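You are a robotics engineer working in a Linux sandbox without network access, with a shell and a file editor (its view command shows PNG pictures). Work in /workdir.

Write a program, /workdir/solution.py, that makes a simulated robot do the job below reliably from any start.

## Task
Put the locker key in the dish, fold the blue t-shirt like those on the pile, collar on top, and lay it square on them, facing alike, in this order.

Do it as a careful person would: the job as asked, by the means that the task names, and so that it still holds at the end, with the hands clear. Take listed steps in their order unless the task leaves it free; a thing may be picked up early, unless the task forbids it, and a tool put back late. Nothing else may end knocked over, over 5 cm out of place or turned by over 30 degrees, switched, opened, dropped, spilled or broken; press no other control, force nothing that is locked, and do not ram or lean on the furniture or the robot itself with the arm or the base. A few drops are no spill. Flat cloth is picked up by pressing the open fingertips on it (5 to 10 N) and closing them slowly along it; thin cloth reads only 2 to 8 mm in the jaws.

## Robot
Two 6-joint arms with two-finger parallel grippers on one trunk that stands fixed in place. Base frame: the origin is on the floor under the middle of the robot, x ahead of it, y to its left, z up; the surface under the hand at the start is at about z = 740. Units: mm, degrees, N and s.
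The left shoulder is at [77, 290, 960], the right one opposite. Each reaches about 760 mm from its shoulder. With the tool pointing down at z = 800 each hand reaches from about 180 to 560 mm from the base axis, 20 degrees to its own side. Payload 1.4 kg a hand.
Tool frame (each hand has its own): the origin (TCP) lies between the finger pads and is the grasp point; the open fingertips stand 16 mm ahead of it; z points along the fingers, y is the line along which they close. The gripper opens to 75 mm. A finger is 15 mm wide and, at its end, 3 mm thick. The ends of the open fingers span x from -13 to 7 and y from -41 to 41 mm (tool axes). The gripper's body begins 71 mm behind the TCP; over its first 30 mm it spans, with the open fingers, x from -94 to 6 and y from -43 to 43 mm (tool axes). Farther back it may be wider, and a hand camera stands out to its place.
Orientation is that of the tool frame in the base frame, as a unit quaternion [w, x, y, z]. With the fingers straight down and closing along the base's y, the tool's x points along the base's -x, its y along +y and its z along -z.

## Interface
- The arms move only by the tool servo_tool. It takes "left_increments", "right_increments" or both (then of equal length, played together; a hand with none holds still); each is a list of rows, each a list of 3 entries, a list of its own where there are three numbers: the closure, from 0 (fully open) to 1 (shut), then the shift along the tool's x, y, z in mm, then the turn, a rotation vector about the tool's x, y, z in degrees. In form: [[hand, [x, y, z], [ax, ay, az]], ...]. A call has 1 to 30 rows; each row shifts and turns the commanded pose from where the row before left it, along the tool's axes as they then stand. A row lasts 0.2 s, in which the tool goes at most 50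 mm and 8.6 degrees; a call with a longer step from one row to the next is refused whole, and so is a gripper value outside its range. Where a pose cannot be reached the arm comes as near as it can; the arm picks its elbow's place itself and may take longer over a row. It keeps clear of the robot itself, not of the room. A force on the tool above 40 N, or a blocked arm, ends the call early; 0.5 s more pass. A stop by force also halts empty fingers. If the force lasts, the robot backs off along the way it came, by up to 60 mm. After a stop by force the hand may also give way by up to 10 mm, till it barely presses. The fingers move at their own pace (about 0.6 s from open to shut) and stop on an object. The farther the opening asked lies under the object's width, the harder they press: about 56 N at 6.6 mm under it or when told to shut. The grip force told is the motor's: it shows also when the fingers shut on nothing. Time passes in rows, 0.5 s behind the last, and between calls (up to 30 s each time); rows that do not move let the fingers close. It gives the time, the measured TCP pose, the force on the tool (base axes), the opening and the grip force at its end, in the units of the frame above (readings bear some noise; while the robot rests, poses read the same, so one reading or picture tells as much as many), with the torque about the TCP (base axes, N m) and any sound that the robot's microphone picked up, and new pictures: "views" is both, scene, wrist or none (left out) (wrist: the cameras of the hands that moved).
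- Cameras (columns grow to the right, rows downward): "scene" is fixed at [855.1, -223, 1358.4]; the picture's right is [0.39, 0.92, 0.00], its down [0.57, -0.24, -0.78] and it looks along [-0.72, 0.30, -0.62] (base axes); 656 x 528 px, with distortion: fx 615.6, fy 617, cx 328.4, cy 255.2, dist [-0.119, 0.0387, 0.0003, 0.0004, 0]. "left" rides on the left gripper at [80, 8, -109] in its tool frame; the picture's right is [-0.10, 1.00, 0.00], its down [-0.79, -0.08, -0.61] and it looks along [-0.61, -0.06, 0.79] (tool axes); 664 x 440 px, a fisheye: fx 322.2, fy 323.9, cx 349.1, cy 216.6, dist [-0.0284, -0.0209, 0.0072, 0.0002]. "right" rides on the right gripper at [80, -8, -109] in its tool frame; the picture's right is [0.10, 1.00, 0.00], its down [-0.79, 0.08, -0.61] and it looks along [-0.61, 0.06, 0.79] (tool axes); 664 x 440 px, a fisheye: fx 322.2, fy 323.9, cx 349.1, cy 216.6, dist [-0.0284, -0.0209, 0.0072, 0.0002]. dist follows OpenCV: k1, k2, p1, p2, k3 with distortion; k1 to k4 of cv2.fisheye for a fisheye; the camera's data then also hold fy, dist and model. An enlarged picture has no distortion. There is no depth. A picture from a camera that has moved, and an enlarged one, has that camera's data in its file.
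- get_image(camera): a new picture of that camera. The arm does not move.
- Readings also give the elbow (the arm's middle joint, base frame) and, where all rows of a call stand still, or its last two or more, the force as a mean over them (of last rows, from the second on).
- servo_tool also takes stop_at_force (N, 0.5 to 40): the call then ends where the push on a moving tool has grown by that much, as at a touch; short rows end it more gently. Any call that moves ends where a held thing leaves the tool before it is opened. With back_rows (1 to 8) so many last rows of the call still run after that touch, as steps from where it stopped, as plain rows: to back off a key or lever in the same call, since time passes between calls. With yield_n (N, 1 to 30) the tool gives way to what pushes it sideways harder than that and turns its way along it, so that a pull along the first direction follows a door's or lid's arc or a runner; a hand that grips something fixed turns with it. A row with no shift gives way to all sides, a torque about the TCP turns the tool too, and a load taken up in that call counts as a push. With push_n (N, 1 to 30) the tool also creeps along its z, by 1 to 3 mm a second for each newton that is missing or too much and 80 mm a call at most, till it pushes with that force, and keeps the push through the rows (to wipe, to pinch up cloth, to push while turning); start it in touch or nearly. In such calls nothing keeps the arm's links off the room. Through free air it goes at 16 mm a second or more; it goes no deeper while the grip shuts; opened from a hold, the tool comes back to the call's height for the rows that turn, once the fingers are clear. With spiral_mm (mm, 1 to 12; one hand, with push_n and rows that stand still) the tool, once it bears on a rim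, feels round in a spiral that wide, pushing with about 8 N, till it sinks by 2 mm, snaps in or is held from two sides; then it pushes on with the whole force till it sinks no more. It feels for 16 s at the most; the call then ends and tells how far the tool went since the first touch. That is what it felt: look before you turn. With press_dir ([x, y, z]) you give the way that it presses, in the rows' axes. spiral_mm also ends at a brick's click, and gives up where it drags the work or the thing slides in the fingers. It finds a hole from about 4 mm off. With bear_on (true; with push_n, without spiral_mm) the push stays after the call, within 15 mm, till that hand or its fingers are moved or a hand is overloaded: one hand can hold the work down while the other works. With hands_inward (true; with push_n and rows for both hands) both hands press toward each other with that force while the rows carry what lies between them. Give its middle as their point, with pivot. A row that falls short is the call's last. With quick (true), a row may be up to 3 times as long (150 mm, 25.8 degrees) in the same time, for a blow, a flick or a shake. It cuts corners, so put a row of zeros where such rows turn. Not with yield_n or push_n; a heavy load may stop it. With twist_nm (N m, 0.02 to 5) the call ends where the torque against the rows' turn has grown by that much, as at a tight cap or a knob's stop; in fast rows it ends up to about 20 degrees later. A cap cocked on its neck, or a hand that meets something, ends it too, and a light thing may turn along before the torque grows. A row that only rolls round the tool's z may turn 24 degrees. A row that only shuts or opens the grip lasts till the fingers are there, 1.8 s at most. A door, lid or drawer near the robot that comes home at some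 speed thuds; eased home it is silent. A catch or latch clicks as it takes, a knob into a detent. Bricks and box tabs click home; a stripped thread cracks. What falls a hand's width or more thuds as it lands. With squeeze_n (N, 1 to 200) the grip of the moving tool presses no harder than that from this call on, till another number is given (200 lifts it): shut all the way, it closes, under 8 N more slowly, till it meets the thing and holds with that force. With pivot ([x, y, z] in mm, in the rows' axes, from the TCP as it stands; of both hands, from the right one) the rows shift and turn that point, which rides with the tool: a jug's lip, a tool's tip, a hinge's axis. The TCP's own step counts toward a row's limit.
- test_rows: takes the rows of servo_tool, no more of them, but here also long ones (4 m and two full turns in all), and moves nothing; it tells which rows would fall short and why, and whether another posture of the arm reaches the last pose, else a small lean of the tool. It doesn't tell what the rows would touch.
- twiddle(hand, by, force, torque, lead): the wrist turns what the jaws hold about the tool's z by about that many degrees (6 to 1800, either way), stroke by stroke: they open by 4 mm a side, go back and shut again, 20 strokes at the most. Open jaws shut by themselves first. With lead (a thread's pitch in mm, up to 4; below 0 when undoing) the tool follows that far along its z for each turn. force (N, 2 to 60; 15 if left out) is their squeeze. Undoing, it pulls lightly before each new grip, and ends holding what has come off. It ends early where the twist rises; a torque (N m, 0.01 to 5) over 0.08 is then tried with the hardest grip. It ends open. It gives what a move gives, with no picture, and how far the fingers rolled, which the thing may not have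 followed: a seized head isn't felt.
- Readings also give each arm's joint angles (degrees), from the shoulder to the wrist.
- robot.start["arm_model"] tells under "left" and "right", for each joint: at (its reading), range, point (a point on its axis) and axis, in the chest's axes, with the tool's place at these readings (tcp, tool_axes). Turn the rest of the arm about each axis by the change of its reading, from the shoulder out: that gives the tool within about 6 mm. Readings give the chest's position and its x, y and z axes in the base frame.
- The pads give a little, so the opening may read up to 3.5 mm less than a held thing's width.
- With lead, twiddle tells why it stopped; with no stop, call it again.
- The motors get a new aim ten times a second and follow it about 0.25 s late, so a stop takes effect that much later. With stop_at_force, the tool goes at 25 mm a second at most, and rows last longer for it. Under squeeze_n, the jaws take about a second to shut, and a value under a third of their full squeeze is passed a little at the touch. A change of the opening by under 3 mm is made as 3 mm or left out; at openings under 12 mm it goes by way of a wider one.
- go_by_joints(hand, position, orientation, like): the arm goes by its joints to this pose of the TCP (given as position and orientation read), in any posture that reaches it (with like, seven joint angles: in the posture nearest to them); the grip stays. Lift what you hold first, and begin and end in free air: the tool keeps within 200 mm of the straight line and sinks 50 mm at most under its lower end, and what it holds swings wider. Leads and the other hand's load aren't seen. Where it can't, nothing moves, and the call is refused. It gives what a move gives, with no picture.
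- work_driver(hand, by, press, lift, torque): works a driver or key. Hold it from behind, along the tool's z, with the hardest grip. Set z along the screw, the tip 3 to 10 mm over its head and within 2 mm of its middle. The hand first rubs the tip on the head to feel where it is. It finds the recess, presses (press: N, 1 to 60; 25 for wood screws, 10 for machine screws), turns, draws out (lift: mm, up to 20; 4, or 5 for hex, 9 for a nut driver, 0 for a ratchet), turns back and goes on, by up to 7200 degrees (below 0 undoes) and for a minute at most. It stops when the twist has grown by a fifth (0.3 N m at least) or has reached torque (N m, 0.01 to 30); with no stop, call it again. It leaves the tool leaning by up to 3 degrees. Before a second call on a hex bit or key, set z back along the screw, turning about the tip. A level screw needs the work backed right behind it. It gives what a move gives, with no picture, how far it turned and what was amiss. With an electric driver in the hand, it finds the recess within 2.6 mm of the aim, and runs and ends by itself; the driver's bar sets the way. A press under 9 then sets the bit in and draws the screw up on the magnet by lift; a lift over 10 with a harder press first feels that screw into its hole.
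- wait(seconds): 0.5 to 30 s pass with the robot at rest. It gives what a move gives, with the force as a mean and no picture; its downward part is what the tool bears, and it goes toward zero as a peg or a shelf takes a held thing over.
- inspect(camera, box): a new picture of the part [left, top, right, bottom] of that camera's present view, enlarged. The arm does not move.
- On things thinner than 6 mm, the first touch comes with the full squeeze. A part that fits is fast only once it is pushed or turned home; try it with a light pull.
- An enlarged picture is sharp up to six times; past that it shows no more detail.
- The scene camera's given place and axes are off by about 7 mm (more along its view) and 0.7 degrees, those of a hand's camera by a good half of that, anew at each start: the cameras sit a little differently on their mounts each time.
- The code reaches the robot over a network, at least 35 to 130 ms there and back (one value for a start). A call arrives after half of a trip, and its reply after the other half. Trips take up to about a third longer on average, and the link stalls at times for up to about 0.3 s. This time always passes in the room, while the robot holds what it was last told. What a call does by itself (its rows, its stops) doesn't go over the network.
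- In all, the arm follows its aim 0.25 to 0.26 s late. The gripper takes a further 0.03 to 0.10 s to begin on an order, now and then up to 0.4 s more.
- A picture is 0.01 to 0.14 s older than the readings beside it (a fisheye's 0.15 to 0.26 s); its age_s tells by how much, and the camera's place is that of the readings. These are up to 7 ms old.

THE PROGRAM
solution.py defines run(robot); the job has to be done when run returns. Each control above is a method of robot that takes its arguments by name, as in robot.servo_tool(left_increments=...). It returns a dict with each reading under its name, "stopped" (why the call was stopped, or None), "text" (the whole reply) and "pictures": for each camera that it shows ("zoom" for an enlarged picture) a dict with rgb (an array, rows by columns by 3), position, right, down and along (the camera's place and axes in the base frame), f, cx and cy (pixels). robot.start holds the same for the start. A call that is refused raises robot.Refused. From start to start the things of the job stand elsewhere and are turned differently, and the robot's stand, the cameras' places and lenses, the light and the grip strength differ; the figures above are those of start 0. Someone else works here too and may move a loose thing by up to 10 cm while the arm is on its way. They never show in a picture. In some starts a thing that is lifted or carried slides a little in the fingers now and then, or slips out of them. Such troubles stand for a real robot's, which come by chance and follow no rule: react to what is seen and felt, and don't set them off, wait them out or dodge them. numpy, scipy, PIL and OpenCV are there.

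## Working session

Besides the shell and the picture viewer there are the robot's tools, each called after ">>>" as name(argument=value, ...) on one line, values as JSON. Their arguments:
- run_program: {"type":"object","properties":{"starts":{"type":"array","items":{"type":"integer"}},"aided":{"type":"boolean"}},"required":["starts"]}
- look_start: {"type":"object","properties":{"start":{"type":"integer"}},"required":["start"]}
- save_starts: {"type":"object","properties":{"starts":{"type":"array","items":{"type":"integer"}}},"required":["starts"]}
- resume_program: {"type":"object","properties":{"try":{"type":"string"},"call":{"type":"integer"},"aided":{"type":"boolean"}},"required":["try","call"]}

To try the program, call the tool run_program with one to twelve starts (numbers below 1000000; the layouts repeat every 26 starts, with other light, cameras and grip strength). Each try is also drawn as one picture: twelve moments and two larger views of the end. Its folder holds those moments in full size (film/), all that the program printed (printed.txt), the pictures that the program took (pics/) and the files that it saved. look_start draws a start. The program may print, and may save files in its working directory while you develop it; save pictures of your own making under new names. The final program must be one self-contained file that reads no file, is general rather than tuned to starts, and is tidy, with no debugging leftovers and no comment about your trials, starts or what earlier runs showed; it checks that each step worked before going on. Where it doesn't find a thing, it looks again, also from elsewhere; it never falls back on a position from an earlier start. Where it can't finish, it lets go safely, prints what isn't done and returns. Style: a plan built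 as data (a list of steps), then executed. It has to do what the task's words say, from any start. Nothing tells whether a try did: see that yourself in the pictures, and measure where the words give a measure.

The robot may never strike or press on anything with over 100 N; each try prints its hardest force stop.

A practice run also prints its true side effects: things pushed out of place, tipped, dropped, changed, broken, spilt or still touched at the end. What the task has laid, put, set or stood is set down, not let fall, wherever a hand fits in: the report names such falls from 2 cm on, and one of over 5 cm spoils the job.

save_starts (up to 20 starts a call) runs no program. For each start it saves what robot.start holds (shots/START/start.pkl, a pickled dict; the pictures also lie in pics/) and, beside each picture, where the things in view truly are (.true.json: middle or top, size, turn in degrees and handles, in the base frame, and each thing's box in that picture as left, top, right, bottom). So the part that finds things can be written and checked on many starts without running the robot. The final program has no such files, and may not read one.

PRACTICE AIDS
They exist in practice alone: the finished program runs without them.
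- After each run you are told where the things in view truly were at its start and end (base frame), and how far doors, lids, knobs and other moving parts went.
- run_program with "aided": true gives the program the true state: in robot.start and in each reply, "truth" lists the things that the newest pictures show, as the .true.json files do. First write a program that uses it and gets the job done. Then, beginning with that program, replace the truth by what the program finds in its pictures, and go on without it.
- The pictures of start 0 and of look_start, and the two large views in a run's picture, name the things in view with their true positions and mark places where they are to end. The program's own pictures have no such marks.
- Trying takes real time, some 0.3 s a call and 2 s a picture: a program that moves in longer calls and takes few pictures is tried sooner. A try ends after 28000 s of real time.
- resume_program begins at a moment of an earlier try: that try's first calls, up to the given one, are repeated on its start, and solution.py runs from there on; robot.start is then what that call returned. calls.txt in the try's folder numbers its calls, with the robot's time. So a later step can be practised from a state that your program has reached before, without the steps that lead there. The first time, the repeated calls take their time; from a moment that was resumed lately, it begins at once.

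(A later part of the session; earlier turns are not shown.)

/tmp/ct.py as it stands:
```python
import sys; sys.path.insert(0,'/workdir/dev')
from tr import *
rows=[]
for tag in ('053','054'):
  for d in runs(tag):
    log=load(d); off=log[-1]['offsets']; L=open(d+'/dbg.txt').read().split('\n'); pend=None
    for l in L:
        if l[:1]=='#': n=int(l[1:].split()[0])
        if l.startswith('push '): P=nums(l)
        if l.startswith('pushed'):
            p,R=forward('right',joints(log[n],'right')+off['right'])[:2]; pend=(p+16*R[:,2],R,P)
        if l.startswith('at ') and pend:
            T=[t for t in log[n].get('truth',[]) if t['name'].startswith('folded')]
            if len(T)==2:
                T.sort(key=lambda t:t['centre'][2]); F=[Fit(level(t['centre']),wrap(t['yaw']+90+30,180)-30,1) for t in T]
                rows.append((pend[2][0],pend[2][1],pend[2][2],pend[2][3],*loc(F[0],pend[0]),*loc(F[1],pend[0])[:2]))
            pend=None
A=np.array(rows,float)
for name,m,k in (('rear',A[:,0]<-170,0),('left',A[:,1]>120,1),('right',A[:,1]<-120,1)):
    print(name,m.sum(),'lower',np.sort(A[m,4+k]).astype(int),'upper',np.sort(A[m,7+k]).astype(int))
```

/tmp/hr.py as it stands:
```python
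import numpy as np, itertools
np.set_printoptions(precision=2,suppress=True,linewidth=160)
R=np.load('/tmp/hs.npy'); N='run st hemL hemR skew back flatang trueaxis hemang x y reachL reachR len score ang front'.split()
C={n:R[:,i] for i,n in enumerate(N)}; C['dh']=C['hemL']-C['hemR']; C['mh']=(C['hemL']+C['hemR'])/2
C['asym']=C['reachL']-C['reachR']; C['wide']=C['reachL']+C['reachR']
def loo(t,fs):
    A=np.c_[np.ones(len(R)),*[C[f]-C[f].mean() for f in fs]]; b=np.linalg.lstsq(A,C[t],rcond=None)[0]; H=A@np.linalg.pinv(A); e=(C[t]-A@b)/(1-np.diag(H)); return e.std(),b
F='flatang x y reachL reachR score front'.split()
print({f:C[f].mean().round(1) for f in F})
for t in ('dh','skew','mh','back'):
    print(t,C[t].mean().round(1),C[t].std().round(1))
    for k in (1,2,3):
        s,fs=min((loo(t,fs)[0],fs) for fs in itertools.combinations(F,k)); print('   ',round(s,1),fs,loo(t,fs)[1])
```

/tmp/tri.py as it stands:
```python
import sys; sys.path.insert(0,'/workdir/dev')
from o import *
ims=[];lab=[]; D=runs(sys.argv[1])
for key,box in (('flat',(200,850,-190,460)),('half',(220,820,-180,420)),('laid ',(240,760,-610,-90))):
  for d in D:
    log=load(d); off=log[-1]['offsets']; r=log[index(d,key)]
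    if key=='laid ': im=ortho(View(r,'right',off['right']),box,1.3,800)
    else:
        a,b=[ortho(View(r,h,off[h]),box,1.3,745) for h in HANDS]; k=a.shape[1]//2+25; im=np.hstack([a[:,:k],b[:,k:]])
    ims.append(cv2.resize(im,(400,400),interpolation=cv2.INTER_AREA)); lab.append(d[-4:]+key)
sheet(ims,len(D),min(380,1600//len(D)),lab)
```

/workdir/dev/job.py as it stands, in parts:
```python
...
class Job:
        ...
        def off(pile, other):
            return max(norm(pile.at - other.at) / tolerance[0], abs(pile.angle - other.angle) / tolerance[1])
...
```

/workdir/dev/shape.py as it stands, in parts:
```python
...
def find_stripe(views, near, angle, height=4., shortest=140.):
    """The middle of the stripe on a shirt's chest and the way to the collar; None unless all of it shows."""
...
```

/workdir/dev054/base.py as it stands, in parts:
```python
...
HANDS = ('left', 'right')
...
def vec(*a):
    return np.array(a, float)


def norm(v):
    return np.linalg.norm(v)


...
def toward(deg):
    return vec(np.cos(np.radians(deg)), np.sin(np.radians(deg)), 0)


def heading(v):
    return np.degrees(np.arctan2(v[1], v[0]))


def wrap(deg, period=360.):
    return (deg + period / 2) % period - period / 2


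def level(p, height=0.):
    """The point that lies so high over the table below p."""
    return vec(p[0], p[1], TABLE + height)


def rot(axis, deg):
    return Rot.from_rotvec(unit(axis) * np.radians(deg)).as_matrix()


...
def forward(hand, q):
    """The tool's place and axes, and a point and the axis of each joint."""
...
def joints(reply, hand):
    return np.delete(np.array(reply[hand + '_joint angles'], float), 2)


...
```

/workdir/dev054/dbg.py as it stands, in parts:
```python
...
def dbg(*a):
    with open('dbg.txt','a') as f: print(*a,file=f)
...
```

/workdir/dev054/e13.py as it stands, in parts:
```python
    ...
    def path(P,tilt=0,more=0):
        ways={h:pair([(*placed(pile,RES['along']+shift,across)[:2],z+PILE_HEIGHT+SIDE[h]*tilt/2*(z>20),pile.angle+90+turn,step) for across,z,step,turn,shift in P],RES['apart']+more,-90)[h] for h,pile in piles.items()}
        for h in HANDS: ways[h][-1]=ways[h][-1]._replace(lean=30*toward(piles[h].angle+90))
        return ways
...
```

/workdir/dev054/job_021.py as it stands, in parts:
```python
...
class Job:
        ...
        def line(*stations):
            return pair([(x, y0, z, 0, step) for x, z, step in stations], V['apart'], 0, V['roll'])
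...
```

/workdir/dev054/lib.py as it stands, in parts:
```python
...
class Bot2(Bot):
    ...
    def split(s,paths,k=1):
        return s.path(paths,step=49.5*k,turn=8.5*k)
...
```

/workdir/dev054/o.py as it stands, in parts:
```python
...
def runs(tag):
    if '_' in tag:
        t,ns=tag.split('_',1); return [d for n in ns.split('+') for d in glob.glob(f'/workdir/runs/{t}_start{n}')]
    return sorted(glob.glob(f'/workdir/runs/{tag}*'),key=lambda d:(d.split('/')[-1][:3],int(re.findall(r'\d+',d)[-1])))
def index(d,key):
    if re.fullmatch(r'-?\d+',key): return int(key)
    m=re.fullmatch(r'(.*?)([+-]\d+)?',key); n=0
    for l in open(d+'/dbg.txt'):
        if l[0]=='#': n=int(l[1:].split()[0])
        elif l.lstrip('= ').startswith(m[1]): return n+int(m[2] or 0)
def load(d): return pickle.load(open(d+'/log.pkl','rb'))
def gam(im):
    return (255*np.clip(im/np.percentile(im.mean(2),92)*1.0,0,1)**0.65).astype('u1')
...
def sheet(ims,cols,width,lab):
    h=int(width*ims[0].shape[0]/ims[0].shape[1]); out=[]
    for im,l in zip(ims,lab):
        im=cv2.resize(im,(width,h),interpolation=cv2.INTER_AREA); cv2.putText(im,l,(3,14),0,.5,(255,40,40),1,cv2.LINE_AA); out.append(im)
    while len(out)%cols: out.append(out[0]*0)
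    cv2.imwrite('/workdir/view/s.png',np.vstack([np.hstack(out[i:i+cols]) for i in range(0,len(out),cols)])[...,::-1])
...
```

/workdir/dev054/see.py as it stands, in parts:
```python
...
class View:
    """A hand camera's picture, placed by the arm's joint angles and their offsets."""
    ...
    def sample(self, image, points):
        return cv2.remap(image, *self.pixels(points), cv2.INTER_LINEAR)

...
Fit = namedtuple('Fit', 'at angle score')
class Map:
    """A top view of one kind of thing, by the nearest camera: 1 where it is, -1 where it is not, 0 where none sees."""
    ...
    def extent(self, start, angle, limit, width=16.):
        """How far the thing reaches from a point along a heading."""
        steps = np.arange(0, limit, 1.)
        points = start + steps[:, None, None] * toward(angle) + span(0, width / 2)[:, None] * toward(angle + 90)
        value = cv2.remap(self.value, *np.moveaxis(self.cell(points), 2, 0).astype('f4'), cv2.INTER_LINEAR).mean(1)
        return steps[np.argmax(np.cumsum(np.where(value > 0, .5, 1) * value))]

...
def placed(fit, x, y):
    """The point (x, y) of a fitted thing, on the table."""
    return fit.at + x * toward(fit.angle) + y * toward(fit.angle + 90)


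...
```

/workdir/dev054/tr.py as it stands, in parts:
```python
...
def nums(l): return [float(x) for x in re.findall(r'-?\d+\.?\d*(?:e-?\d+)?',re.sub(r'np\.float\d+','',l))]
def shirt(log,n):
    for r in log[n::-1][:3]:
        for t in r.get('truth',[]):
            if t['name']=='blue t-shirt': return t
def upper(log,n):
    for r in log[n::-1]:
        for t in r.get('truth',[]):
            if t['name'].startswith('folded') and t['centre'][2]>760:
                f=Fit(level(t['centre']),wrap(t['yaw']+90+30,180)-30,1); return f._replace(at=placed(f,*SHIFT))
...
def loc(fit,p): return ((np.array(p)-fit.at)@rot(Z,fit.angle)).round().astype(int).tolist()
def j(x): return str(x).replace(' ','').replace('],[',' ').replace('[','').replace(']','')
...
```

```bash
cd /workdir && sed -i "s/            if len(T)==2:/            T=[next((t for r in log[n:n+1] for t in r.get('truth',[]) if t['name'].startswith('folded') and (t['centre'][2]>760)==u),None) for u in (False,True)]\n            if all(T):/" /tmp/ct.py; grep -n -A6 '^pushed' runs/054_start1252/dbg.txt | cut -c1-150 | head -30; python3 - <<'E'
import sys; sys.path.insert(0,'/workdir/dev')
from tr import *
d=runs('054')[0]; log=load(d)
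for n,r in enumerate(log):
    if r.get('truth') and n>85: print(n,list(r['pictures']),[(t['name'][:6],t.get('centre')) for t in r['truth'] if 'shirt' in t['name']])
E
cat shots/3/pics/000_scene.true.json | head -c 1800
```

```text
172:pushed
173-#101 t=291.6 (3s)  | l [ 306  429 1263] e[0 0 0] F[0 1 2] g75.0 | r [ 355 -340  943] e[ 0  1 -7] F[-2 -1 -3] g0.0  
174-#102 t=298.1 (7s)  | l [ 306  429 1263] e[0 0 0] F[-1  1  1] g75.0 | r [ 338 -231 1222] e[ 2  2 -5] F[ 1 -1 -4] g56.0  
175-#103 t=301.7 (4s) r | l [ 307  429 1263] e[0 0 0] F[0 1 1] g75.0 | r [ 335 -195 1316] e[ 1  1 -2] F[ 1 -2 -4] g75.0  
176-pile (array([ 531. , -457.4,  740. ]), np.float64(-32.89348119181999)) Fit(at=array([ 518.8, -433.4,  740. ]), angle=np.float64(-32.79033891247830
177-at (array([ 543.5, -458.1,  740. ]), np.float64(-31.972625928857624)) (array([ 546.1, -518.5,  740. ]), np.float64(7.908046977419488))
178-push [-128.  133.  -90.   62.] 4.839012508360073 59.3810768981556 [ -5.4 -11.8   0. ]
--
188:pushed
189-#109 t=314.9 (1s)  | l [ 307  429 1263] e[ 0  0 -1] F[ 0  0 -1] g75.0 | r [ 507 -242  936] e[ -2  -2 -10] F[-3 -2 -2] g0.0  ['stops so far: 1, the
190-#110 t=320.5 (5s) r | l [ 306  429 1263] e[ 0  0 -1] F[ 0 -1 -1] g75.0 | r [ 331 -230 1315] e[-2  0 -3] F[1 0 0] g75.0  ['stops so far: 1, the har
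191-resync right [-1.5 -0.3 -3. ]
192-#111 t=321.3 (0s)  | l [ 306  429 1263] e[ 0  0 -1] F[ 1 -1  0] g75.0 | r [ 333 -229 1317] e[ 1  1 -1] F[ 0 -2 -4] g75.0  ['stops so far: 1, the h
193-pile (array([ 526.4, -517.3,  740. ]), np.float64(-0.16544920407877228)) Fit(at=array([ 517.6, -430.4,  740. ]), angle=np.float64(-32.788727422463
194-at (array([ 542.2, -455. ,  740. ]), np.float64(-31.971014438843284)) (array([ 546.1, -518.5,  740. ]), np.float64(7.908046977419488))
--
217:pushed
218-#123 t=341.6 (3s)  | l [ 306  429 1263] e[ 0  0 -1] F[ 0 -1  0] g75.0 | r [ 439 -354  943] e[ 0  1 -6] F[-2  0 -2] g0.0  ['stops so far: 1, the ha
219-#124 t=347.8 (5s) r | l [ 306  429 1263] e[ 0  0 -1] F[0 0 0] g75.0 | r [ 335 -229 1318] e[2 0 1] F[ 0 -1 -2] g75.0  ['stops so far: 1, the hardes
220-pile (array([ 519., -523.,  740.]), np.float64(-5.737324780730198)) Fit(at=array([ 486.7, -520. ,  740. ]), angle=np.float64(-1.3082043807782995),
221-at (array([ 520.7, -528.1,  740. ]), np.float64(-0.49049139715761925)) (array([ 546.1, -518.5,  740. ]), np.float64(7.908046977419488))
222-push [-176. -101.    0.   25.] 2.7905265527462983 -152.92292912183842 [14.  -0.1  0. ]
223-#125 t=352.4 (3s)  | l [ 306  429 1263] e[ 0  0 -1] F[0 0 0] g75.0 | r [ 290 -625  783] e[ 5 -1  7] F[ 0 -1  2] g0.0  ['stops so far: 1, the harde
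--
236:pushed
237-#132 t=361.2 (8s)  | l [ 306  429 1263] e[ 0  0 -1] F[ 0  0 -1] g75.0 | r [ 345 -657  937] e[  4   2 -12] F[-2  2 -4] g0.0  ['stops so far: 1, the
238-#133 t=365.3 (4s) r | l [ 306  429 1263] e[ 0  0 -1] F[0 0 0] g75.0 | r [ 334 -226 1319] e[1 3 2] F[ 0  0 -1] g75.0  ['stops so far: 1, the hardes
239-pile (array([ 545.5, -526.1,  740. ]), np.float64(9.547598957620792)) Fit(at=array([ 516. , -516.7,  740. ]), angle=np.float64(9.244004872195433),
240-at (array([ 550.8, -518.5,  740. ]), np.float64(10.061717855816113)) (array([ 546.1, -518.5,  740. ]), np.float64(7.908046977419488))
241-#134 t=369.8 (3s)  | l [ 306  429 1263] e[ 0  0 -1] F[ 0  0 -1] g75.0 | r [ 290 -432 1244] e[-1  1  0] F[ 2 -1  4] g75.0  ['stops so far: 1, the h
86 ['right'] [('blue t', [484.0, -359.0, 792.0])]
87 ['right'] [('blue t', [484.0, -359.0, 792.0])]
88 [] [('blue t', [484.0, -359.0, 792.0]), ('folded', [488.0, -366.0, 769.0]), ('folded', [481.0, -401.0, 749.0])]
89 [] [('blue t', [484.0, -359.0, 792.0]), ('folded', [488.0, -366.0, 769.0]), ('folded', [481.0, -401.0, 749.0])]
90 [] [('blue t', [484.0, -359.0, 792.0]), ('folded', [488.0, -366.0, 769.0]), ('folded', [481.0, -401.0, 749.0])]
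91 [] [('blue t', [484.0, -359.0, 792.0]), ('folded', [488.0, -366.0, 769.0]), ('folded', [481.0, -401.0, 749.0])]
92 [] [('blue t', [484.0, -359.0, 792.0]), ('folded', [488.0, -366.0, 769.0]), ('folded', [481.0, -401.0, 749.0])]
93 [] [('blue t', [484.0, -360.0, 792.0]), ('folded', [488.0, -367.0, 769.0]), ('folded', [481.0, -401.0, 749.0])]
94 [] [('blue t', [489.0, -376.0, 792.0]), ('folded', [492.0, -382.0, 769.0]), ('folded', [485.0, -408.0, 749.0])]
95 [] [('blue t', [494.0, -394.0, 792.0]), ('folded', [498.0, -399.0, 769.0]), ('folded', [488.0, -415.0, 749.0])]
96 [] [('blue t', [500.0, -407.0, 792.0]), ('folded', [503.0, -411.0, 769.0]), ('folded', [492.0, -422.0, 749.0])]
97 [] [('blue t', [508.0, -422.0, 792.0]), ('folded', [500.0, -432.0, 749.0]), ('folded', [512.0, -425.0, 769.0])]
98 [] [('blue t', [518.0, -436.0, 792.0]), ('folded', [509.0, -444.0, 749.0]), ('folded', [520.0, -439.0, 769.0])]
99 [] [('blue t', [528.0, -450.0, 792.0]), ('folded', [519.0, -456.0, 749.0]), ('folded', [530.0, -452.0, 769.0])]
100 [] [('blue t', [541.0, -465.0, 792.0]), ('folded', [530.0, -468.0, 749.0]), ('folded', [541.0, -466.0, 769.0])]
101 [] [('blue t', [541.0, -465.0, 792.0]), ('folded', [541.0, -466.0, 769.0]), ('folded', [530.0, -468.0, 749.0])]
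102 [] [('blue t', [541.0, -465.0, 792.0])]
103 ['right'] [('blue t', [541.0, -465.0, 792.0])]
104 [] [('blue t', [541.0, -465.0, 792.0]), ('folded', [541.0, -466.0, 769.0]), ('folded', [530.0, -468.0, 749.0])]
105 [] [('blue t', [541.0, -465.0, 792.0]), ('folded', [541.0, -466.0, 769.0]), ('folded', [530.0, -468.0, 749.0])]
106 [] [('blue t', [541.0, -465.0, 792.0]), ('folded', [541.0, -466.0, 769.0]), ('folded', [530.0, -468.0, 749.0])]
107 [] [('blue t', [541.0, -465.0, 792.0]), ('folded', [541.0, -466.0, 769.0]), ('folded', [530.0, -468.0, 749.0])]
108 [] [('blue t', [541.0, -465.0, 792.0]), ('folded', [541.0, -466.0, 769.0]), ('folded', [530.0, -468.0, 749.0])]
109 [] [('blue t', [541.0, -465.0, 792.0]), ('folded', [541.0, -466.0, 769.0]), ('folded', [530.0, -468.0, 749.0])]
110 ['right'] [('blue t', [541.0, -465.0, 792.0])]
111 [] [('blue t', [541.0, -465.0, 792.0])]
112 [] [('blue t', [541.0, -465.0, 792.0]), ('folded', [541.0, -466.0, 769.0]), ('folded', [530.0, -468.0, 749.0])]
113 [] [('blue t', [541.0, -465.0, 792.0]), ('folded', [541.0, -466.0, 769.0]), ('folded', [530.0, -468.0, 749.0])]
114 [] [('blue t', [541.0, -465.0, 792.0]), ('folded', [541.0, -466.0, 769.0]), ('folded', [530.0, -468.0, 749.0])]
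115 [] [('blue t', [541.0, -465.0, 792.0]), ('folded', [541.0, -466.0, 769.0]), ('folded', [530.0, -468.0, 749.0])]
116 [] [('blue t', [538.0, -470.0, 792.0]), ('folded', [539.0, -471.0, 769.0]), ('folded', [530.0, -471.0, 749.0])]
117 [] [('blue t', [533.0, -484.0, 792.0]), ('folded', [534.0, -484.0, 769.0]), ('folded', [526.0, -482.0, 749.0])]
118 [] [('blue t', [527.0, -494.0, 792.0]), ('folded', [522.0, -492.0, 749.0]), ('folded', [528.0, -494.0, 769.0])]
119 [] [('blue t', [522.0, -504.0, 792.0]), ('folded', [523.0, -504.0, 769.0]), ('folded', [519.0, -502.0, 749.0])]
120 [] [('blue t', [519.0, -515.0, 792.0]), ('folded', [520.0, -515.0, 769.0]), ('folded', [517.0, -515.0, 749.0])]
121 [] [('blue t', [516.0, -527.0, 792.0]), ('folded', [517.0, -526.0, 769.0]), ('folded', [516.0, -534.0, 749.0])]
122 [] [('blue t', [513.0, -538.0, 792.0]), ('folded', [514.0, -537.0, 769.0]), ('folded', [515.0, -551.0, 749.0])]
123 [] [('blue t', [513.0, -538.0, 792.0]), ('folded', [514.0, -537.0, 769.0]), ('folded', [515.0, -551.0, 749.0])]
124 ['right'] [('blue t', [513.0, -538.0, 792.0])]
125 [] [('blue t', [513.0, -538.0, 792.0]), ('folded', [515.0, -551.0, 749.0]), ('folded', [514.0, -537.0, 769.0])]
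126 [] [('blue t', [513.0, -538.0, 792.0]), ('folded', [515.0, -551.0, 749.0]), ('folded', [514.0, -537.0, 769.0])]
127 [] [('blue t', [513.0, -538.0, 792.0]), ('folded', [515.0, -551.0, 749.0]), ('folded', [514.0, -537.0, 769.0])]
128 [] [('blue t', [519.0, -538.0, 792.0]), ('folded', [521.0, -548.0, 749.0]), ('folded', [519.0, -536.0, 769.0])]
129 [] [('blue t', [529.0, -536.0, 792.0]), ('folded', [532.0, -542.0, 749.0]), ('folded', [529.0, -534.0, 769.0])]
130 [] [('blue t', [536.0, -534.0, 792.0]), ('folded', [536.0, -538.0, 749.0]), ('folded', [536.0, -533.0, 769.0])]
131 [] [('blue t', [544.0, -531.0, 792.0]), ('folded', [543.0, -533.0, 749.0]), ('folded', [543.0, -531.0, 769.0])]
132 [] [('blue t', [544.0, -531.0, 792.0]), ('folded', [543.0, -531.0, 769.0]), ('folded', [543.0, -533.0, 749.0])]
133 ['right'] [('blue t', [544.0, -531.0, 792.0])]
134 [] [('blue t', [544.0, -531.0, 792.0])]
135 ['left'] [('blue t', [544.0, -531.0, 792.0])]
136 [] [('blue t', [544.0, -531.0, 792.0])]
137 [] [('blue t', [544.0, -531.0, 792.0])]
138 [] [('blue t', [544.0, -531.0, 792.0])]
139 [] [('blue t', [544.0, -531.0, 792.0])]
140 [] [('blue t', [544.0, -531.0, 792.0])]
141 ['left'] [('blue t', [544.0, -531.0, 792.0])]
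142 [] [('blue t', [544.0, -531.0, 792.0])]
143 ['right', 'left'] [('blue t', [544.0, -531.0, 792.0])]
144 ['right'] [('blue t', [544.0, -531.0, 792.0])]
145 [] [('blue t', [544.0, -531.0, 792.0])]
{"time_s": 0.0, "things": [{"name": "locker key", "centre": [339.0, -194.0, 748.0], "size": [58.0, 34.0, 17.0], "yaw": 101.0, "tilt": 0, "foot_top_z": [740.0, 757.0], "box": [232, 208, 251, 222]}, {"name": "dish", "top": [479.0, 390.0, 744.0], "size": [94.0, 94.0], "yaw": -88.0}, {"name": "blue t-shirt", "centre": [467.0, 16.0, 755.0], "corners": [[648.0, 304.0, 742.0], [287.0, 276.0, 742.0], [454.0, -215.0, 773.0], [496.0, -210.0, 783.0]], "top_z": 803.0, "own_corners": [[648.0, 304.0, 742.0], [287.0, 276.0, 742.0], [372.0, 12.0, 741.0], [561.0, 31.0, 741.0]], "lies_open": 0.39, "neck": [453.0, -71.0, 772.0], "box": [184, 222, 383, 435]}, {"name": "dish", "centre": [479.0, 390.0, 752.0], "size": [110.0, 110.0, 25.0], "yaw": -88.0, "tilt": 0, "foot_top_z": [740.0, 765.0], "box": [315, 377, 389, 449]}]}
```

```bash
cd /workdir && cat > /tmp/ct.py <<'E'
import sys; sys.path.insert(0,'/workdir/dev')
from tr import *
rows=[]
for tag in ('052','053','054'):
  for d in runs(tag):
    log=load(d); off=log[-1]['offsets']; L=open(d+'/dbg.txt').read().split('\n')
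    for l in L:
        if l[:1]=='#': n=int(l[1:].split()[0])
        if l.startswith('push '): P=nums(l); n0=n
        if l.startswith('pushed'):
            def piles(n):
                T=[next((t for t in log[n].get('truth',[]) if t['name'].startswith('folded') and (t['centre'][2]>760)==u),None) for u in (False,True)]
                return [Fit(level(t['centre']),wrap(t['yaw']+90+30,180)-30,1) for t in T] if all(T) else None
            F,G=piles(n),piles(n-1)
            if F and G and norm(F[0].at-G[0].at)>4:
                p,R=forward('right',joints(log[n],'right')+off['right'])[:2]; e=p+16*R[:,2]
                # finger end rectangle, shut: x -13..7, y +-3
                C=[e+x*R[:,0]+y*R[:,1] for x in (-7,7) for y in (-3,3)]
                lo=np.array([((c-F[0].at)@rot(Z,F[0].angle)) for c in C]); up=np.array([((c-F[1].at)@rot(Z,F[1].angle)) for c in C])
                rows.append((P[0],P[1],abs(lo[:,0]).min(),abs(lo[:,1]).min(),abs(up[:,0]).min(),abs(up[:,1]).min(),e[2]-740))
A=np.array(rows,float)
for name,m,k in (('rear',A[:,0]<-170,0),('left',A[:,1]>120,1),('right',A[:,1]<-120,1)):
    print(name,m.sum(),'lower',np.percentile(A[m,2+k],[10,25,50,75,90]),'upper',np.percentile(A[m,4+k],[10,25,50,75,90]),'z',np.median(A[m,6]))
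E
python3 /tmp/ct.py; grep -l 'folded' shots/*/pics/*.true.json | head -5; python3 - <<'E'
import json,glob
S=set()
for f in glob.glob('/workdir/shots/*/pics/*.true.json'):
    for t in json.load(open(f))['things']:
        if t['name'].startswith('folded'): S.add((tuple(t['size']),tuple(t['foot_top_z']),t['tilt']))
print(S)
E
```

```text
rear 51 lower [164.5 167.8 172.8 182.4 190.6] upper [167.3 175.3 180.4 185.5 189.2] z 14.732151813077735
left 51 lower [111.6 120.8 126.  134.  140.1] upper [126.7 129.3 137.  140.4 142.9] z 17.041262739006925
right 22 lower [110.5 124.2 128.1 132.3 139.6] upper [131.5 134.8 140.9 145.  147.5] z 18.25015512225781
shots/1/pics/000_left.true.json
shots/1/pics/000_right.true.json
shots/1/pics/000_scene.true.json
shots/14/pics/000_left.true.json
shots/14/pics/000_right.true.json
{((286.0, 372.0, 20.0), (760.0, 779.0), 0), ((286.0, 372.0, 20.0), (736.0, 762.0), 0)}
```

```bash
cd /workdir && cat /tmp/hf.py /tmp/hr3.py; python3 /tmp/tri.py 055_1255+1259+1261+1264
```

```text
import sys; sys.path.insert(0,'/workdir/dev')
from tr import *
R=np.load('/tmp/hs.npy'); out=[]
for r in R:
    d='/workdir/runs/%03d_start%d'%(r[0],r[1]); log=load(d)
    for l in open(d+'/dbg.txt'):
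        if l[0]=='#': n=int(l[1:].split()[0])
        if l.startswith('flat'): break
    views=[View(log[n],h,log[-1]['offsets'][h]) for h in HANDS]
    stripe,top=find_stripe(views, vec(600, 140., 0), 0., shortest=100.),Map(views)
    f={'sa':stripe.angle}; fr=stripe._replace(angle=4.)
    for x in (-100,-133,-180,-230):
        for s,nm in ((1,'L'),(-1,'R')): f['%s%d'%(nm,-x)]=top.extent(placed(fr,x,0),4+90*s,290,30)
    for y in (-170,-110,0,110,170): f['F%d'%y]=top.extent(placed(fr,0,y),4,260,30)
    out.append(f)
pickle.dump(out,open('/tmp/hf.pkl','wb'))
exec(open('/tmp/hr.py').read().split("F='flat")[0])
import pickle
O=pickle.load(open('/tmp/hf.pkl','rb'))
for k in O[0]: C[k]=np.array([o[k] for o in O])
C['used']=C['flatang']; C['sx']=C['x']+C['F110']; C['sxr']=C['x']+C['F-110']
C['dline']=np.where(C['run']>=53,.42*np.clip(734-C['sx'],-35,35),np.where(C['run']==37,2,0))
C['mid']=(C['L180']-C['R180'])/2; C['w']=C['L180']+C['R180']; C['mid2']=(C['L230']-C['R230'])/2
F=list(O[0])+['x','y','score','front','sx','sxr','mid','w','mid2']
for t,u in (('skew','used'),('dh','used'),('mh','dline'),('back','dline')):
    print(t,C[t].mean().round(1),C[t].std().round(1))
    for k in (1,2,3):
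        for s,fs in sorted((loo(t,(u,)+fs)[0],fs) for fs in itertools.combinations(F,k))[:2]: print('   ',round(s,2),fs,loo(t,(u,)+fs)[1])
```

View /workdir/view/s.png

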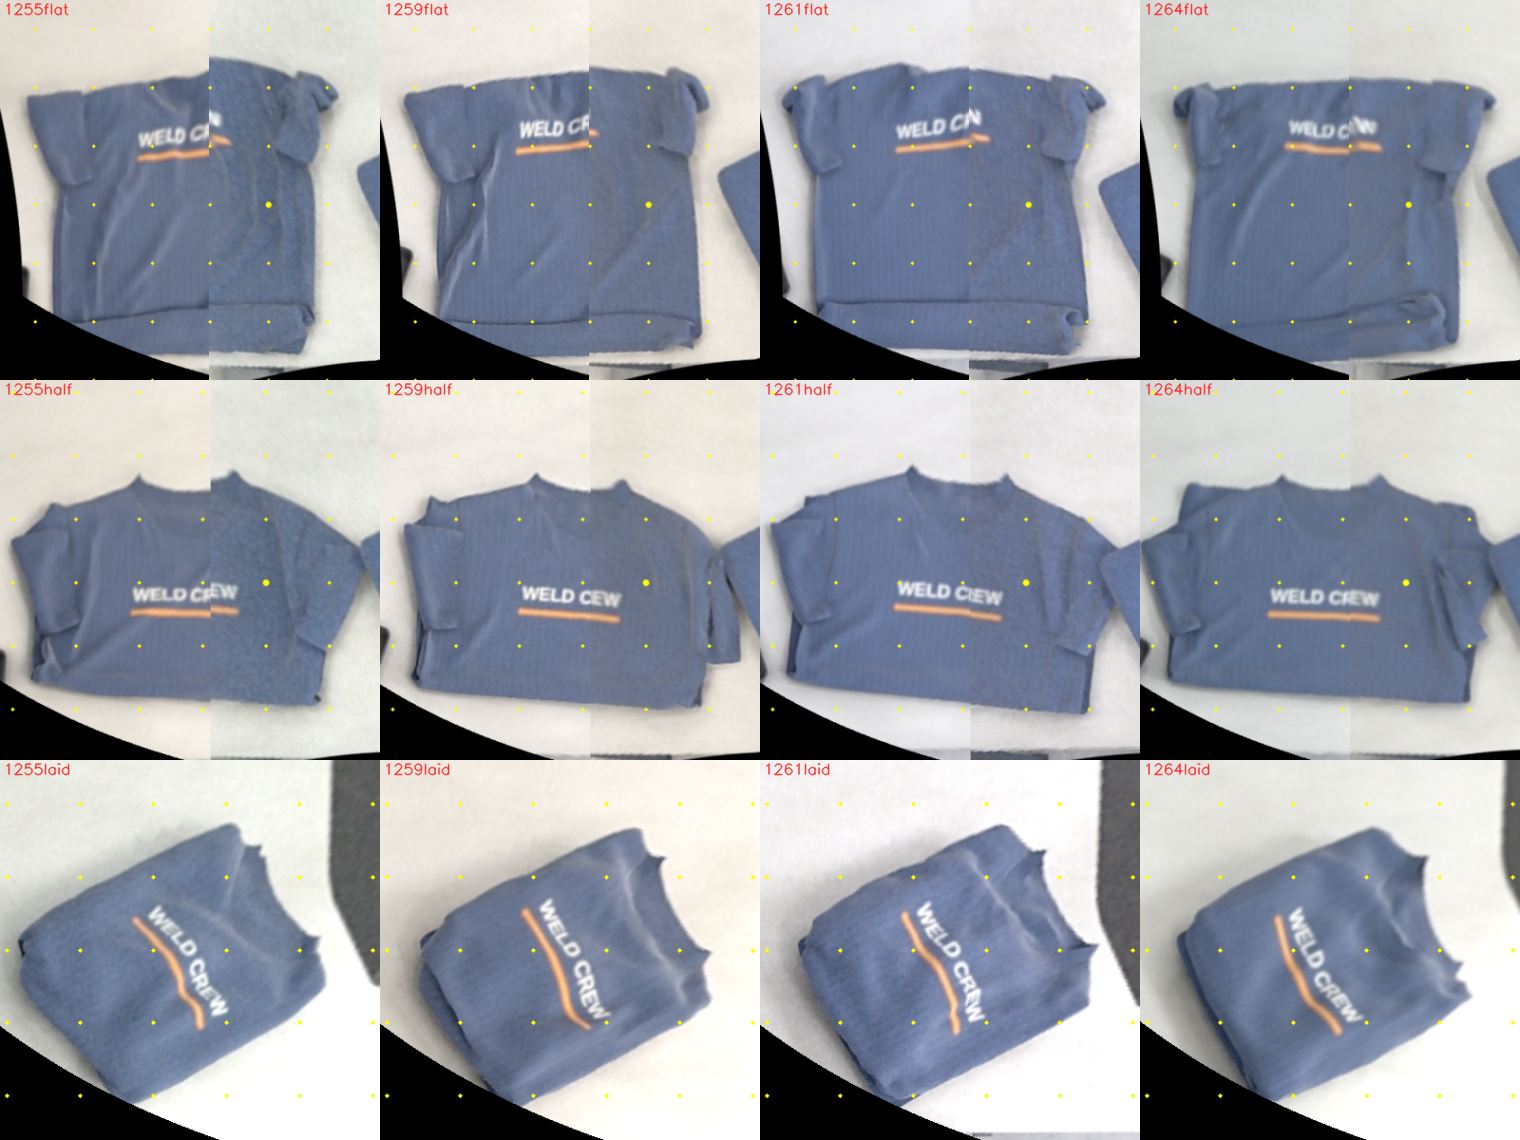

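```bash
cd /workdir && cat > /tmp/hl.py <<'E'
import sys; sys.path.insert(0,'/workdir/dev')
from tr import *
rows=[]
for tag in sys.argv[1].split(','):
  for d in runs(tag):
    log=load(d); D={}; off=log[-1]['offsets']
    for l in open(d+'/dbg.txt'):
        if l[0]=='#': n=int(l[1:].split()[0])
        if l.startswith('=='): step=l.split()[1]
        for k in ('half ','reach','flat','slack','mark','laid ','survey','lay 0'):
            if l.startswith(k) and k not in D: D[k]=(n,nums(l))
        if l.startswith('gaps') and step=='fold_in_half': D['g']=(n,nums(l))
    t=shirt(log,D['flat'][0]); oc=np.array(t['own_corners']); h=shirt(log,D['half '][0]); hc=np.array(h['corners']); ho=np.array(h['own_corners'])
    n=D['g'][0]; tips={k:(lambda p,R:p+12*R[:,2])(*forward(k,joints(log[n],k)+off[k])[:2]) for k in HANDS}
    rear=hc[np.argsort(hc[:,0])[:2]]; rear=rear[np.argsort(-rear[:,1])]; ang=heading(rear[0]-rear[1])-90; F=Fit(level(rear.mean(0)),ang,1)
    views=[View(log[D['flat'][0]],k,off[k]) for k in HANDS]; st=find_stripe(views, vec(600, 140., 0), 0., shortest=100.); top=Map(views)
    sl=[find_stripe([v], vec(600, 140., 0), 0., shortest=100.) or st for v in views]
    f=dict(run=int(d.split('/')[-1][:3]),st=int(d[-4:]),len=loc(F,h['neck'])[0],shL=loc(F,ho[3])[0],shR=loc(F,ho[2])[0],hmL=loc(F,ho[0])[0],hmR=loc(F,ho[1])[0],back=D['reach'][1][0],
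       tL=tips['left'][0],tR=tips['right'][0],tLy=tips['left'][1],tRy=tips['right'][1],oL=oc[3,0],oR=oc[2,0],nk=t['neck'][0],cx=t['centre'][0],sx=st.at[0],sy=st.at[1],sa=st.angle,sw=st.score,front=D['survey'][1][0],gL=D['g'][1][0],gR=D['g'][1][1],
       hz=(oc[0,2]+oc[1,2])/2,dsx=sl[0].at[0]-sl[1].at[0],slack=D['slack'][1][0] if 'slack' in D else 0,side=D['slack'][1][1] if 'slack' in D and len(D['slack'][1])>1 else 245,
       cmd=D['flat'][1][3])
    for y in (-170,-110,0,110,170): f['F%d'%y]=st.at[0]+top.extent(placed(st._replace(angle=4.),0,y),4,260,30)
    rows.append(f)
pickle.dump(rows,open('/tmp/hl.pkl','wb'))
E
python3 /tmp/hl.py 052,053,054,055; cat > /tmp/hl2.py <<'E'
import numpy as np, itertools, pickle
np.set_printoptions(precision=2,suppress=True,linewidth=160)
O=pickle.load(open('/tmp/hl.pkl','rb')); C={k:np.array([o[k] for o in O],float) for k in O[0]}; n=len(O)
def loo(t,fs):
    A=np.c_[np.ones(n),*[C[f]-C[f].mean() for f in fs]]; b=np.linalg.lstsq(A,C[t],rcond=None)[0]; H=A@np.linalg.pinv(A); e=(C[t]-A@b)/(1-np.diag(H)); return e.std(),b
print({f:(int(C[f].mean()),round(float(C[f].std()),1)) for f in C})
print('len~back',loo('len',['back']))
for r in (52,53,54,55): m=C['run']==r; print(r,[(k,C[k][m].mean().round(),C[k][m].std().round(1)) for k in ('len','back','shL','shR','hmL','hmR')])
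C['tM']=(C['tL']+C['tR'])/2; C['oM']=(C['oL']+C['oR'])/2
V='sx sy sa sw front gL gR dsx side tLy tRy F-170 F-110 F0 F110 F170'.split(); T='oL oR oM nk cx hz'.split()
for t,u in (('len','tM'),('back','tM'),('hmL','tL'),('hmR','tR')):
    C['m']=C[t]+C[u]*(-1 if t[:2]=='hm' else 1)
    print(t,C[t].std().round(1),'material',C['m'].std().round(1))
    for F in (V,V+T):
      for k in (1,2,3):
        s,fs=min((loo('m',fs)[0],fs) for fs in itertools.combinations(F,k)); print('   ',round(s,1),fs,loo('m',fs)[1])
E
python3 /tmp/hl2.py
```

```text
{'run': (53, 1.1), 'st': (1262, 7.3), 'len': (338, 8.8), 'shL': (241, 9.4), 'shR': (233, 21.8), 'hmL': (299, 16.2), 'hmR': (287, 23.8), 'back': (132, 10.4), 'tL': (456, 12.7), 'tR': (484, 15.6), 'tLy': (349, 9.5), 'tRy': (-64, 12.0), 'oL': (700, 19.1), 'oR': (706, 13.1), 'nk': (657, 13.5), 'cx': (515, 8.7), 'sx': (604, 12.4), 'sy': (140, 12.4), 'sa': (4, 2.9), 'sw': (171, 6.5), 'front': (255, 42.6), 'gL': (3, 1.3), 'gR': (4, 1.2), 'hz': (672, 79.6), 'dsx': (-1, 6.3), 'slack': (0, 16.3), 'side': (245, 6.2), 'cmd': (3, 2.9), 'F-170': (710, 12.6), 'F-110': (730, 16.0), 'F0': (734, 17.5), 'F110': (734, 19.4), 'F170': (724, 19.4)}
len~back (np.float64(6.832244431744212), array([338.21,   0.58]))
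52 [('len', np.float64(335.0), np.float64(7.0)), ('back', np.float64(135.0), np.float64(11.9)), ('shL', np.float64(235.0), np.float64(10.6)), ('shR', np.float64(234.0), np.float64(9.6)), ('hmL', np.float64(306.0), np.float64(12.9)), ('hmR', np.float64(283.0), np.float64(30.6))]
53 [('len', np.float64(339.0), np.float64(8.1)), ('back', np.float64(130.0), np.float64(11.0)), ('shL', np.float64(242.0), np.float64(7.1)), ('shR', np.float64(235.0), np.float64(18.3)), ('hmL', np.float64(297.0), np.float64(6.8)), ('hmR', np.float64(288.0), np.float64(29.2))]
54 [('len', np.float64(338.0), np.float64(11.2)), ('back', np.float64(133.0), np.float64(9.1)), ('shL', np.float64(242.0), np.float64(9.2)), ('shR', np.float64(229.0), np.float64(36.3)), ('hmL', np.float64(296.0), np.float64(25.5)), ('hmR', np.float64(283.0), np.float64(12.4))]
55 [('len', np.float64(340.0), np.float64(7.6)), ('back', np.float64(130.0), np.float64(8.5)), ('shL', np.float64(244.0), np.float64(7.6)), ('shR', np.float64(237.0), np.float64(11.2)), ('hmL', np.float64(301.0), np.float64(11.3)), ('hmR', np.float64(296.0), np.float64(14.3))]
len 8.8 material 10.1
    8.1 ('sx',) [808.61   0.52]
    7.7 ('sx', 'side') [808.61   0.49   0.54]
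    7.1 ('sx', 'F-170', 'F-110') [808.61   0.68   0.42  -0.45]
    7.8 ('cx',) [808.61   0.78]
    7.2 ('sx', 'cx') [808.61   0.31   0.54]
    6.7 ('sx', 'side', 'cx') [808.61   0.3    0.48   0.5 ]
back 10.4 material 9.2
    8.1 ('sx',) [602.47   0.4 ]
    7.5 ('sx', 'side') [602.47   0.37   0.53]
    7.2 ('sx', 'front', 'side') [602.47   0.38  -0.06   0.42]
    7.5 ('cx',) [602.47   0.67]
    6.9 ('sx', 'hz') [602.47   0.4    0.05]
    6.2 ('dsx', 'cx', 'hz') [602.47   0.61   0.42   0.05]
hmL 16.2 material 16.1
    15.5 ('tLy',) [-156.4     0.66]
    13.8 ('sx', 'F110') [-156.4    -1.12    0.65]
    13.0 ('sx', 'sa', 'F170') [-156.4    -1.31    1.78    0.66]
    15.5 ('tLy',) [-156.4     0.66]
    13.8 ('sx', 'F110') [-156.4    -1.12    0.65]
    12.6 ('sa', 'oL', 'cx') [-156.4     2.67    0.52   -1.56]
hmR 23.8 material 24.5
    21.8 ('sy',) [-197.04   -1.06]
    20.3 ('sy', 'gL') [-197.04   -1.25   -6.02]
    19.8 ('sy', 'front', 'gL') [-197.04   -1.24    0.14   -6.4 ]
    21.8 ('sy',) [-197.04   -1.06]
    20.3 ('sy', 'gL') [-197.04   -1.25   -6.02]
    19.3 ('sy', 'gL', 'hz') [-197.04   -1.23   -6.77   -0.09]
```

```bash
cd /workdir && cat > /tmp/vp.py <<'E'
import sys; sys.path.insert(0,'/workdir/dev')
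from tr import *
ims=[];lab=[]
for d in runs('055'):
    log=load(d); off=log[-1]['offsets']; pile=upper(log,index(d,'mark'))
    for key in ('lay 0','lay 2'):
        n=index(d,key); t=shirt(log,n); w=View(log[n],'left',off['left'])
        xs,zs=np.meshgrid(np.arange(-250,-90,.6),np.arange(110,-20,-.6))
        P=placed(pile,0,128)+xs[...,None]*toward(pile.angle)+zs[...,None]*Z
        im=w.sample(gam(w.rgb),P)
        c=np.array([loc(pile,p) for p in t['corners']]); RL=c[np.argmax(c@(-1,1,0))]
        cv2.line(im,(int((250-176)/.6),int(71/.6)),(int((250-176)/.6),int(90/.6)),(255,255,0),1); cv2.line(im,(0,int(71/.6)),(400,int(71/.6)),(255,255,0),1)
        cv2.circle(im,(int((250+RL[0])/.6),int((110-RL[2])/.6)),3,(255,0,0),-1)
        ims.append(im); lab.append('%s %s %s'%(d[-4:],key[-1],j(RL.tolist())))
    print(d[-4:],loc(pile,w.at),loc(pile,View(log[n],'right',off['right']).at))
sheet(ims,6,266,lab)
E
python3 /tmp/vp.py
```

```text
1252 [-307, -170, 108] [25, -185, 161]
1253 [-296, -186, 101] [40, -191, 162]
1255 [-326, -188, 100] [2, -216, 160]
1256 [-290, -190, 105] [40, -191, 163]
1257 [-313, -181, 117] [33, -190, 162]
1259 [-315, -190, 104] [15, -207, 163]
1261 [-299, -174, 107] [17, -188, 163]
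1263 [-318, -199, 119] [17, -213, 162]
1264 [-307, -183, 107] [35, -213, 160]
1266 [-309, -172, 97] [42, -209, 163]
1268 [-292, -168, 87] [24, -184, 162]
1273 [-302, -162, 104] [27, -196, 159]
```

View /workdir/view/s.png

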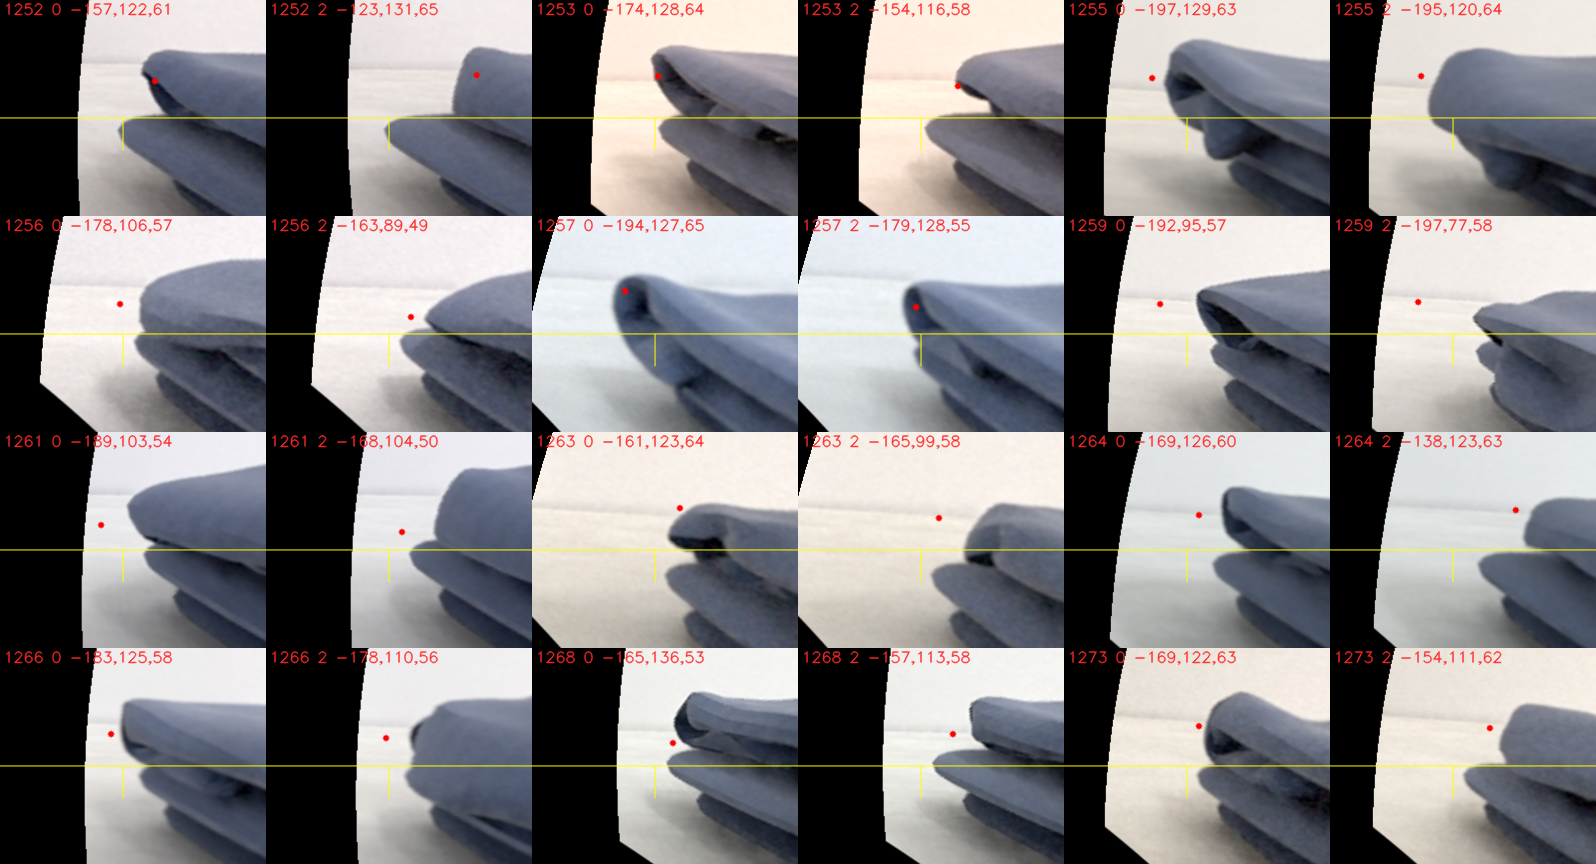

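```bash
cd /workdir && cat > /tmp/re.py <<'E'
import sys; sys.path.insert(0,'/workdir/dev')
from tr import *
ims=[];lab=[]
for d in runs(sys.argv[1]):
    log=load(d); off=log[-1]['offsets']; pile=upper(log,index(d,'mark'))
    for key in sys.argv[2].split(','):
        n=index(d,key); t=shirt(log,n); w=View(log[n],'left',off['left'])
        ys,zs=np.meshgrid(np.arange(190,-190,-.72),np.arange(110,-25,-.72))
        P=placed(pile,-176,0)+ys[...,None]*toward(pile.angle+90)+zs[...,None]*Z
        im=w.sample((255*(gam(w.rgb)/255)**.7).astype('u1'),P)
        c=np.array([loc(pile,p) for p in t['corners']]); RL=c[np.argmax(c@(-1,1,0))]; RR=c[np.argmax(c@(-1,-1,0))]
        g=[nums(l) for l in open(d+'/dbg.txt') if l.startswith('gaps')][-1]
        ims.append(im); lab.append('%s %s %s %s g%s'%(d[-4:],key[-1],j(RL[:2].tolist()),j(RR[:2].tolist()),g))
sheet(ims,3,528,lab)
E
python3 /tmp/re.py 055 'lay 0'
```

```text
Traceback (most recent call last):
  File "/tmp/re.py", line 2, in <module>
    from tr import *
  File "/workdir/dev/tr.py", line 2, in <module>
    from o import *
  File "/workdir/dev/o.py", line 1, in <module>
    import sys,glob,re
  File "/tmp/re.py", line 4, in <module>
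    for d in runs(sys.argv[1]):
NameError: name 'runs' is not defined
```

View /workdir/view/s.png

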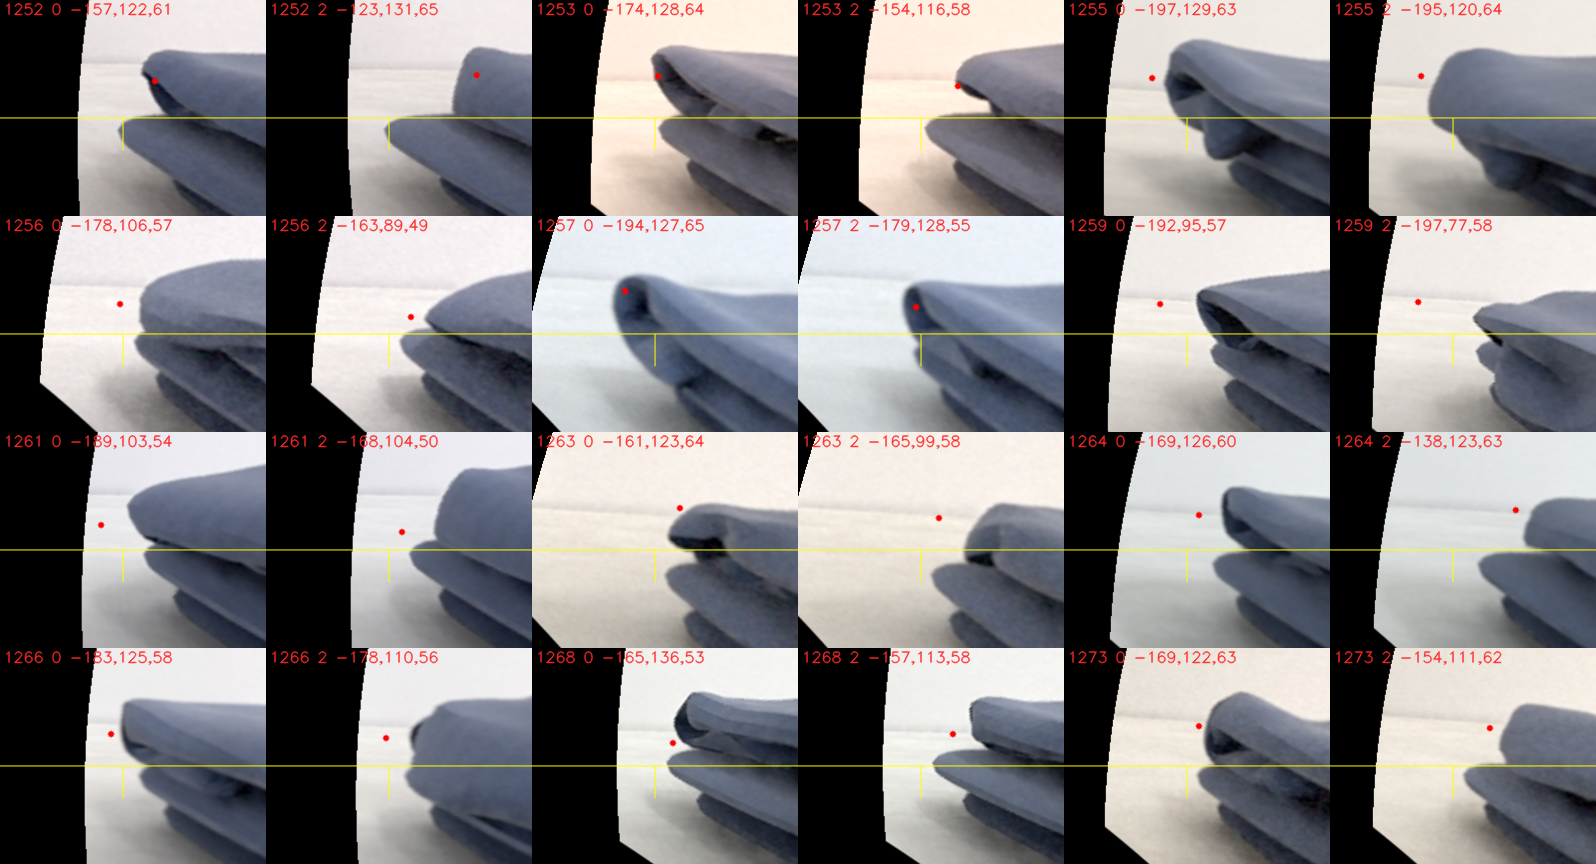

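```bash
cd /workdir && mv /tmp/re.py /tmp/rear.py && rm -rf /tmp/__pycache__ && python3 /tmp/rear.py 055 'lay 0'
```

```text
(no output)
```

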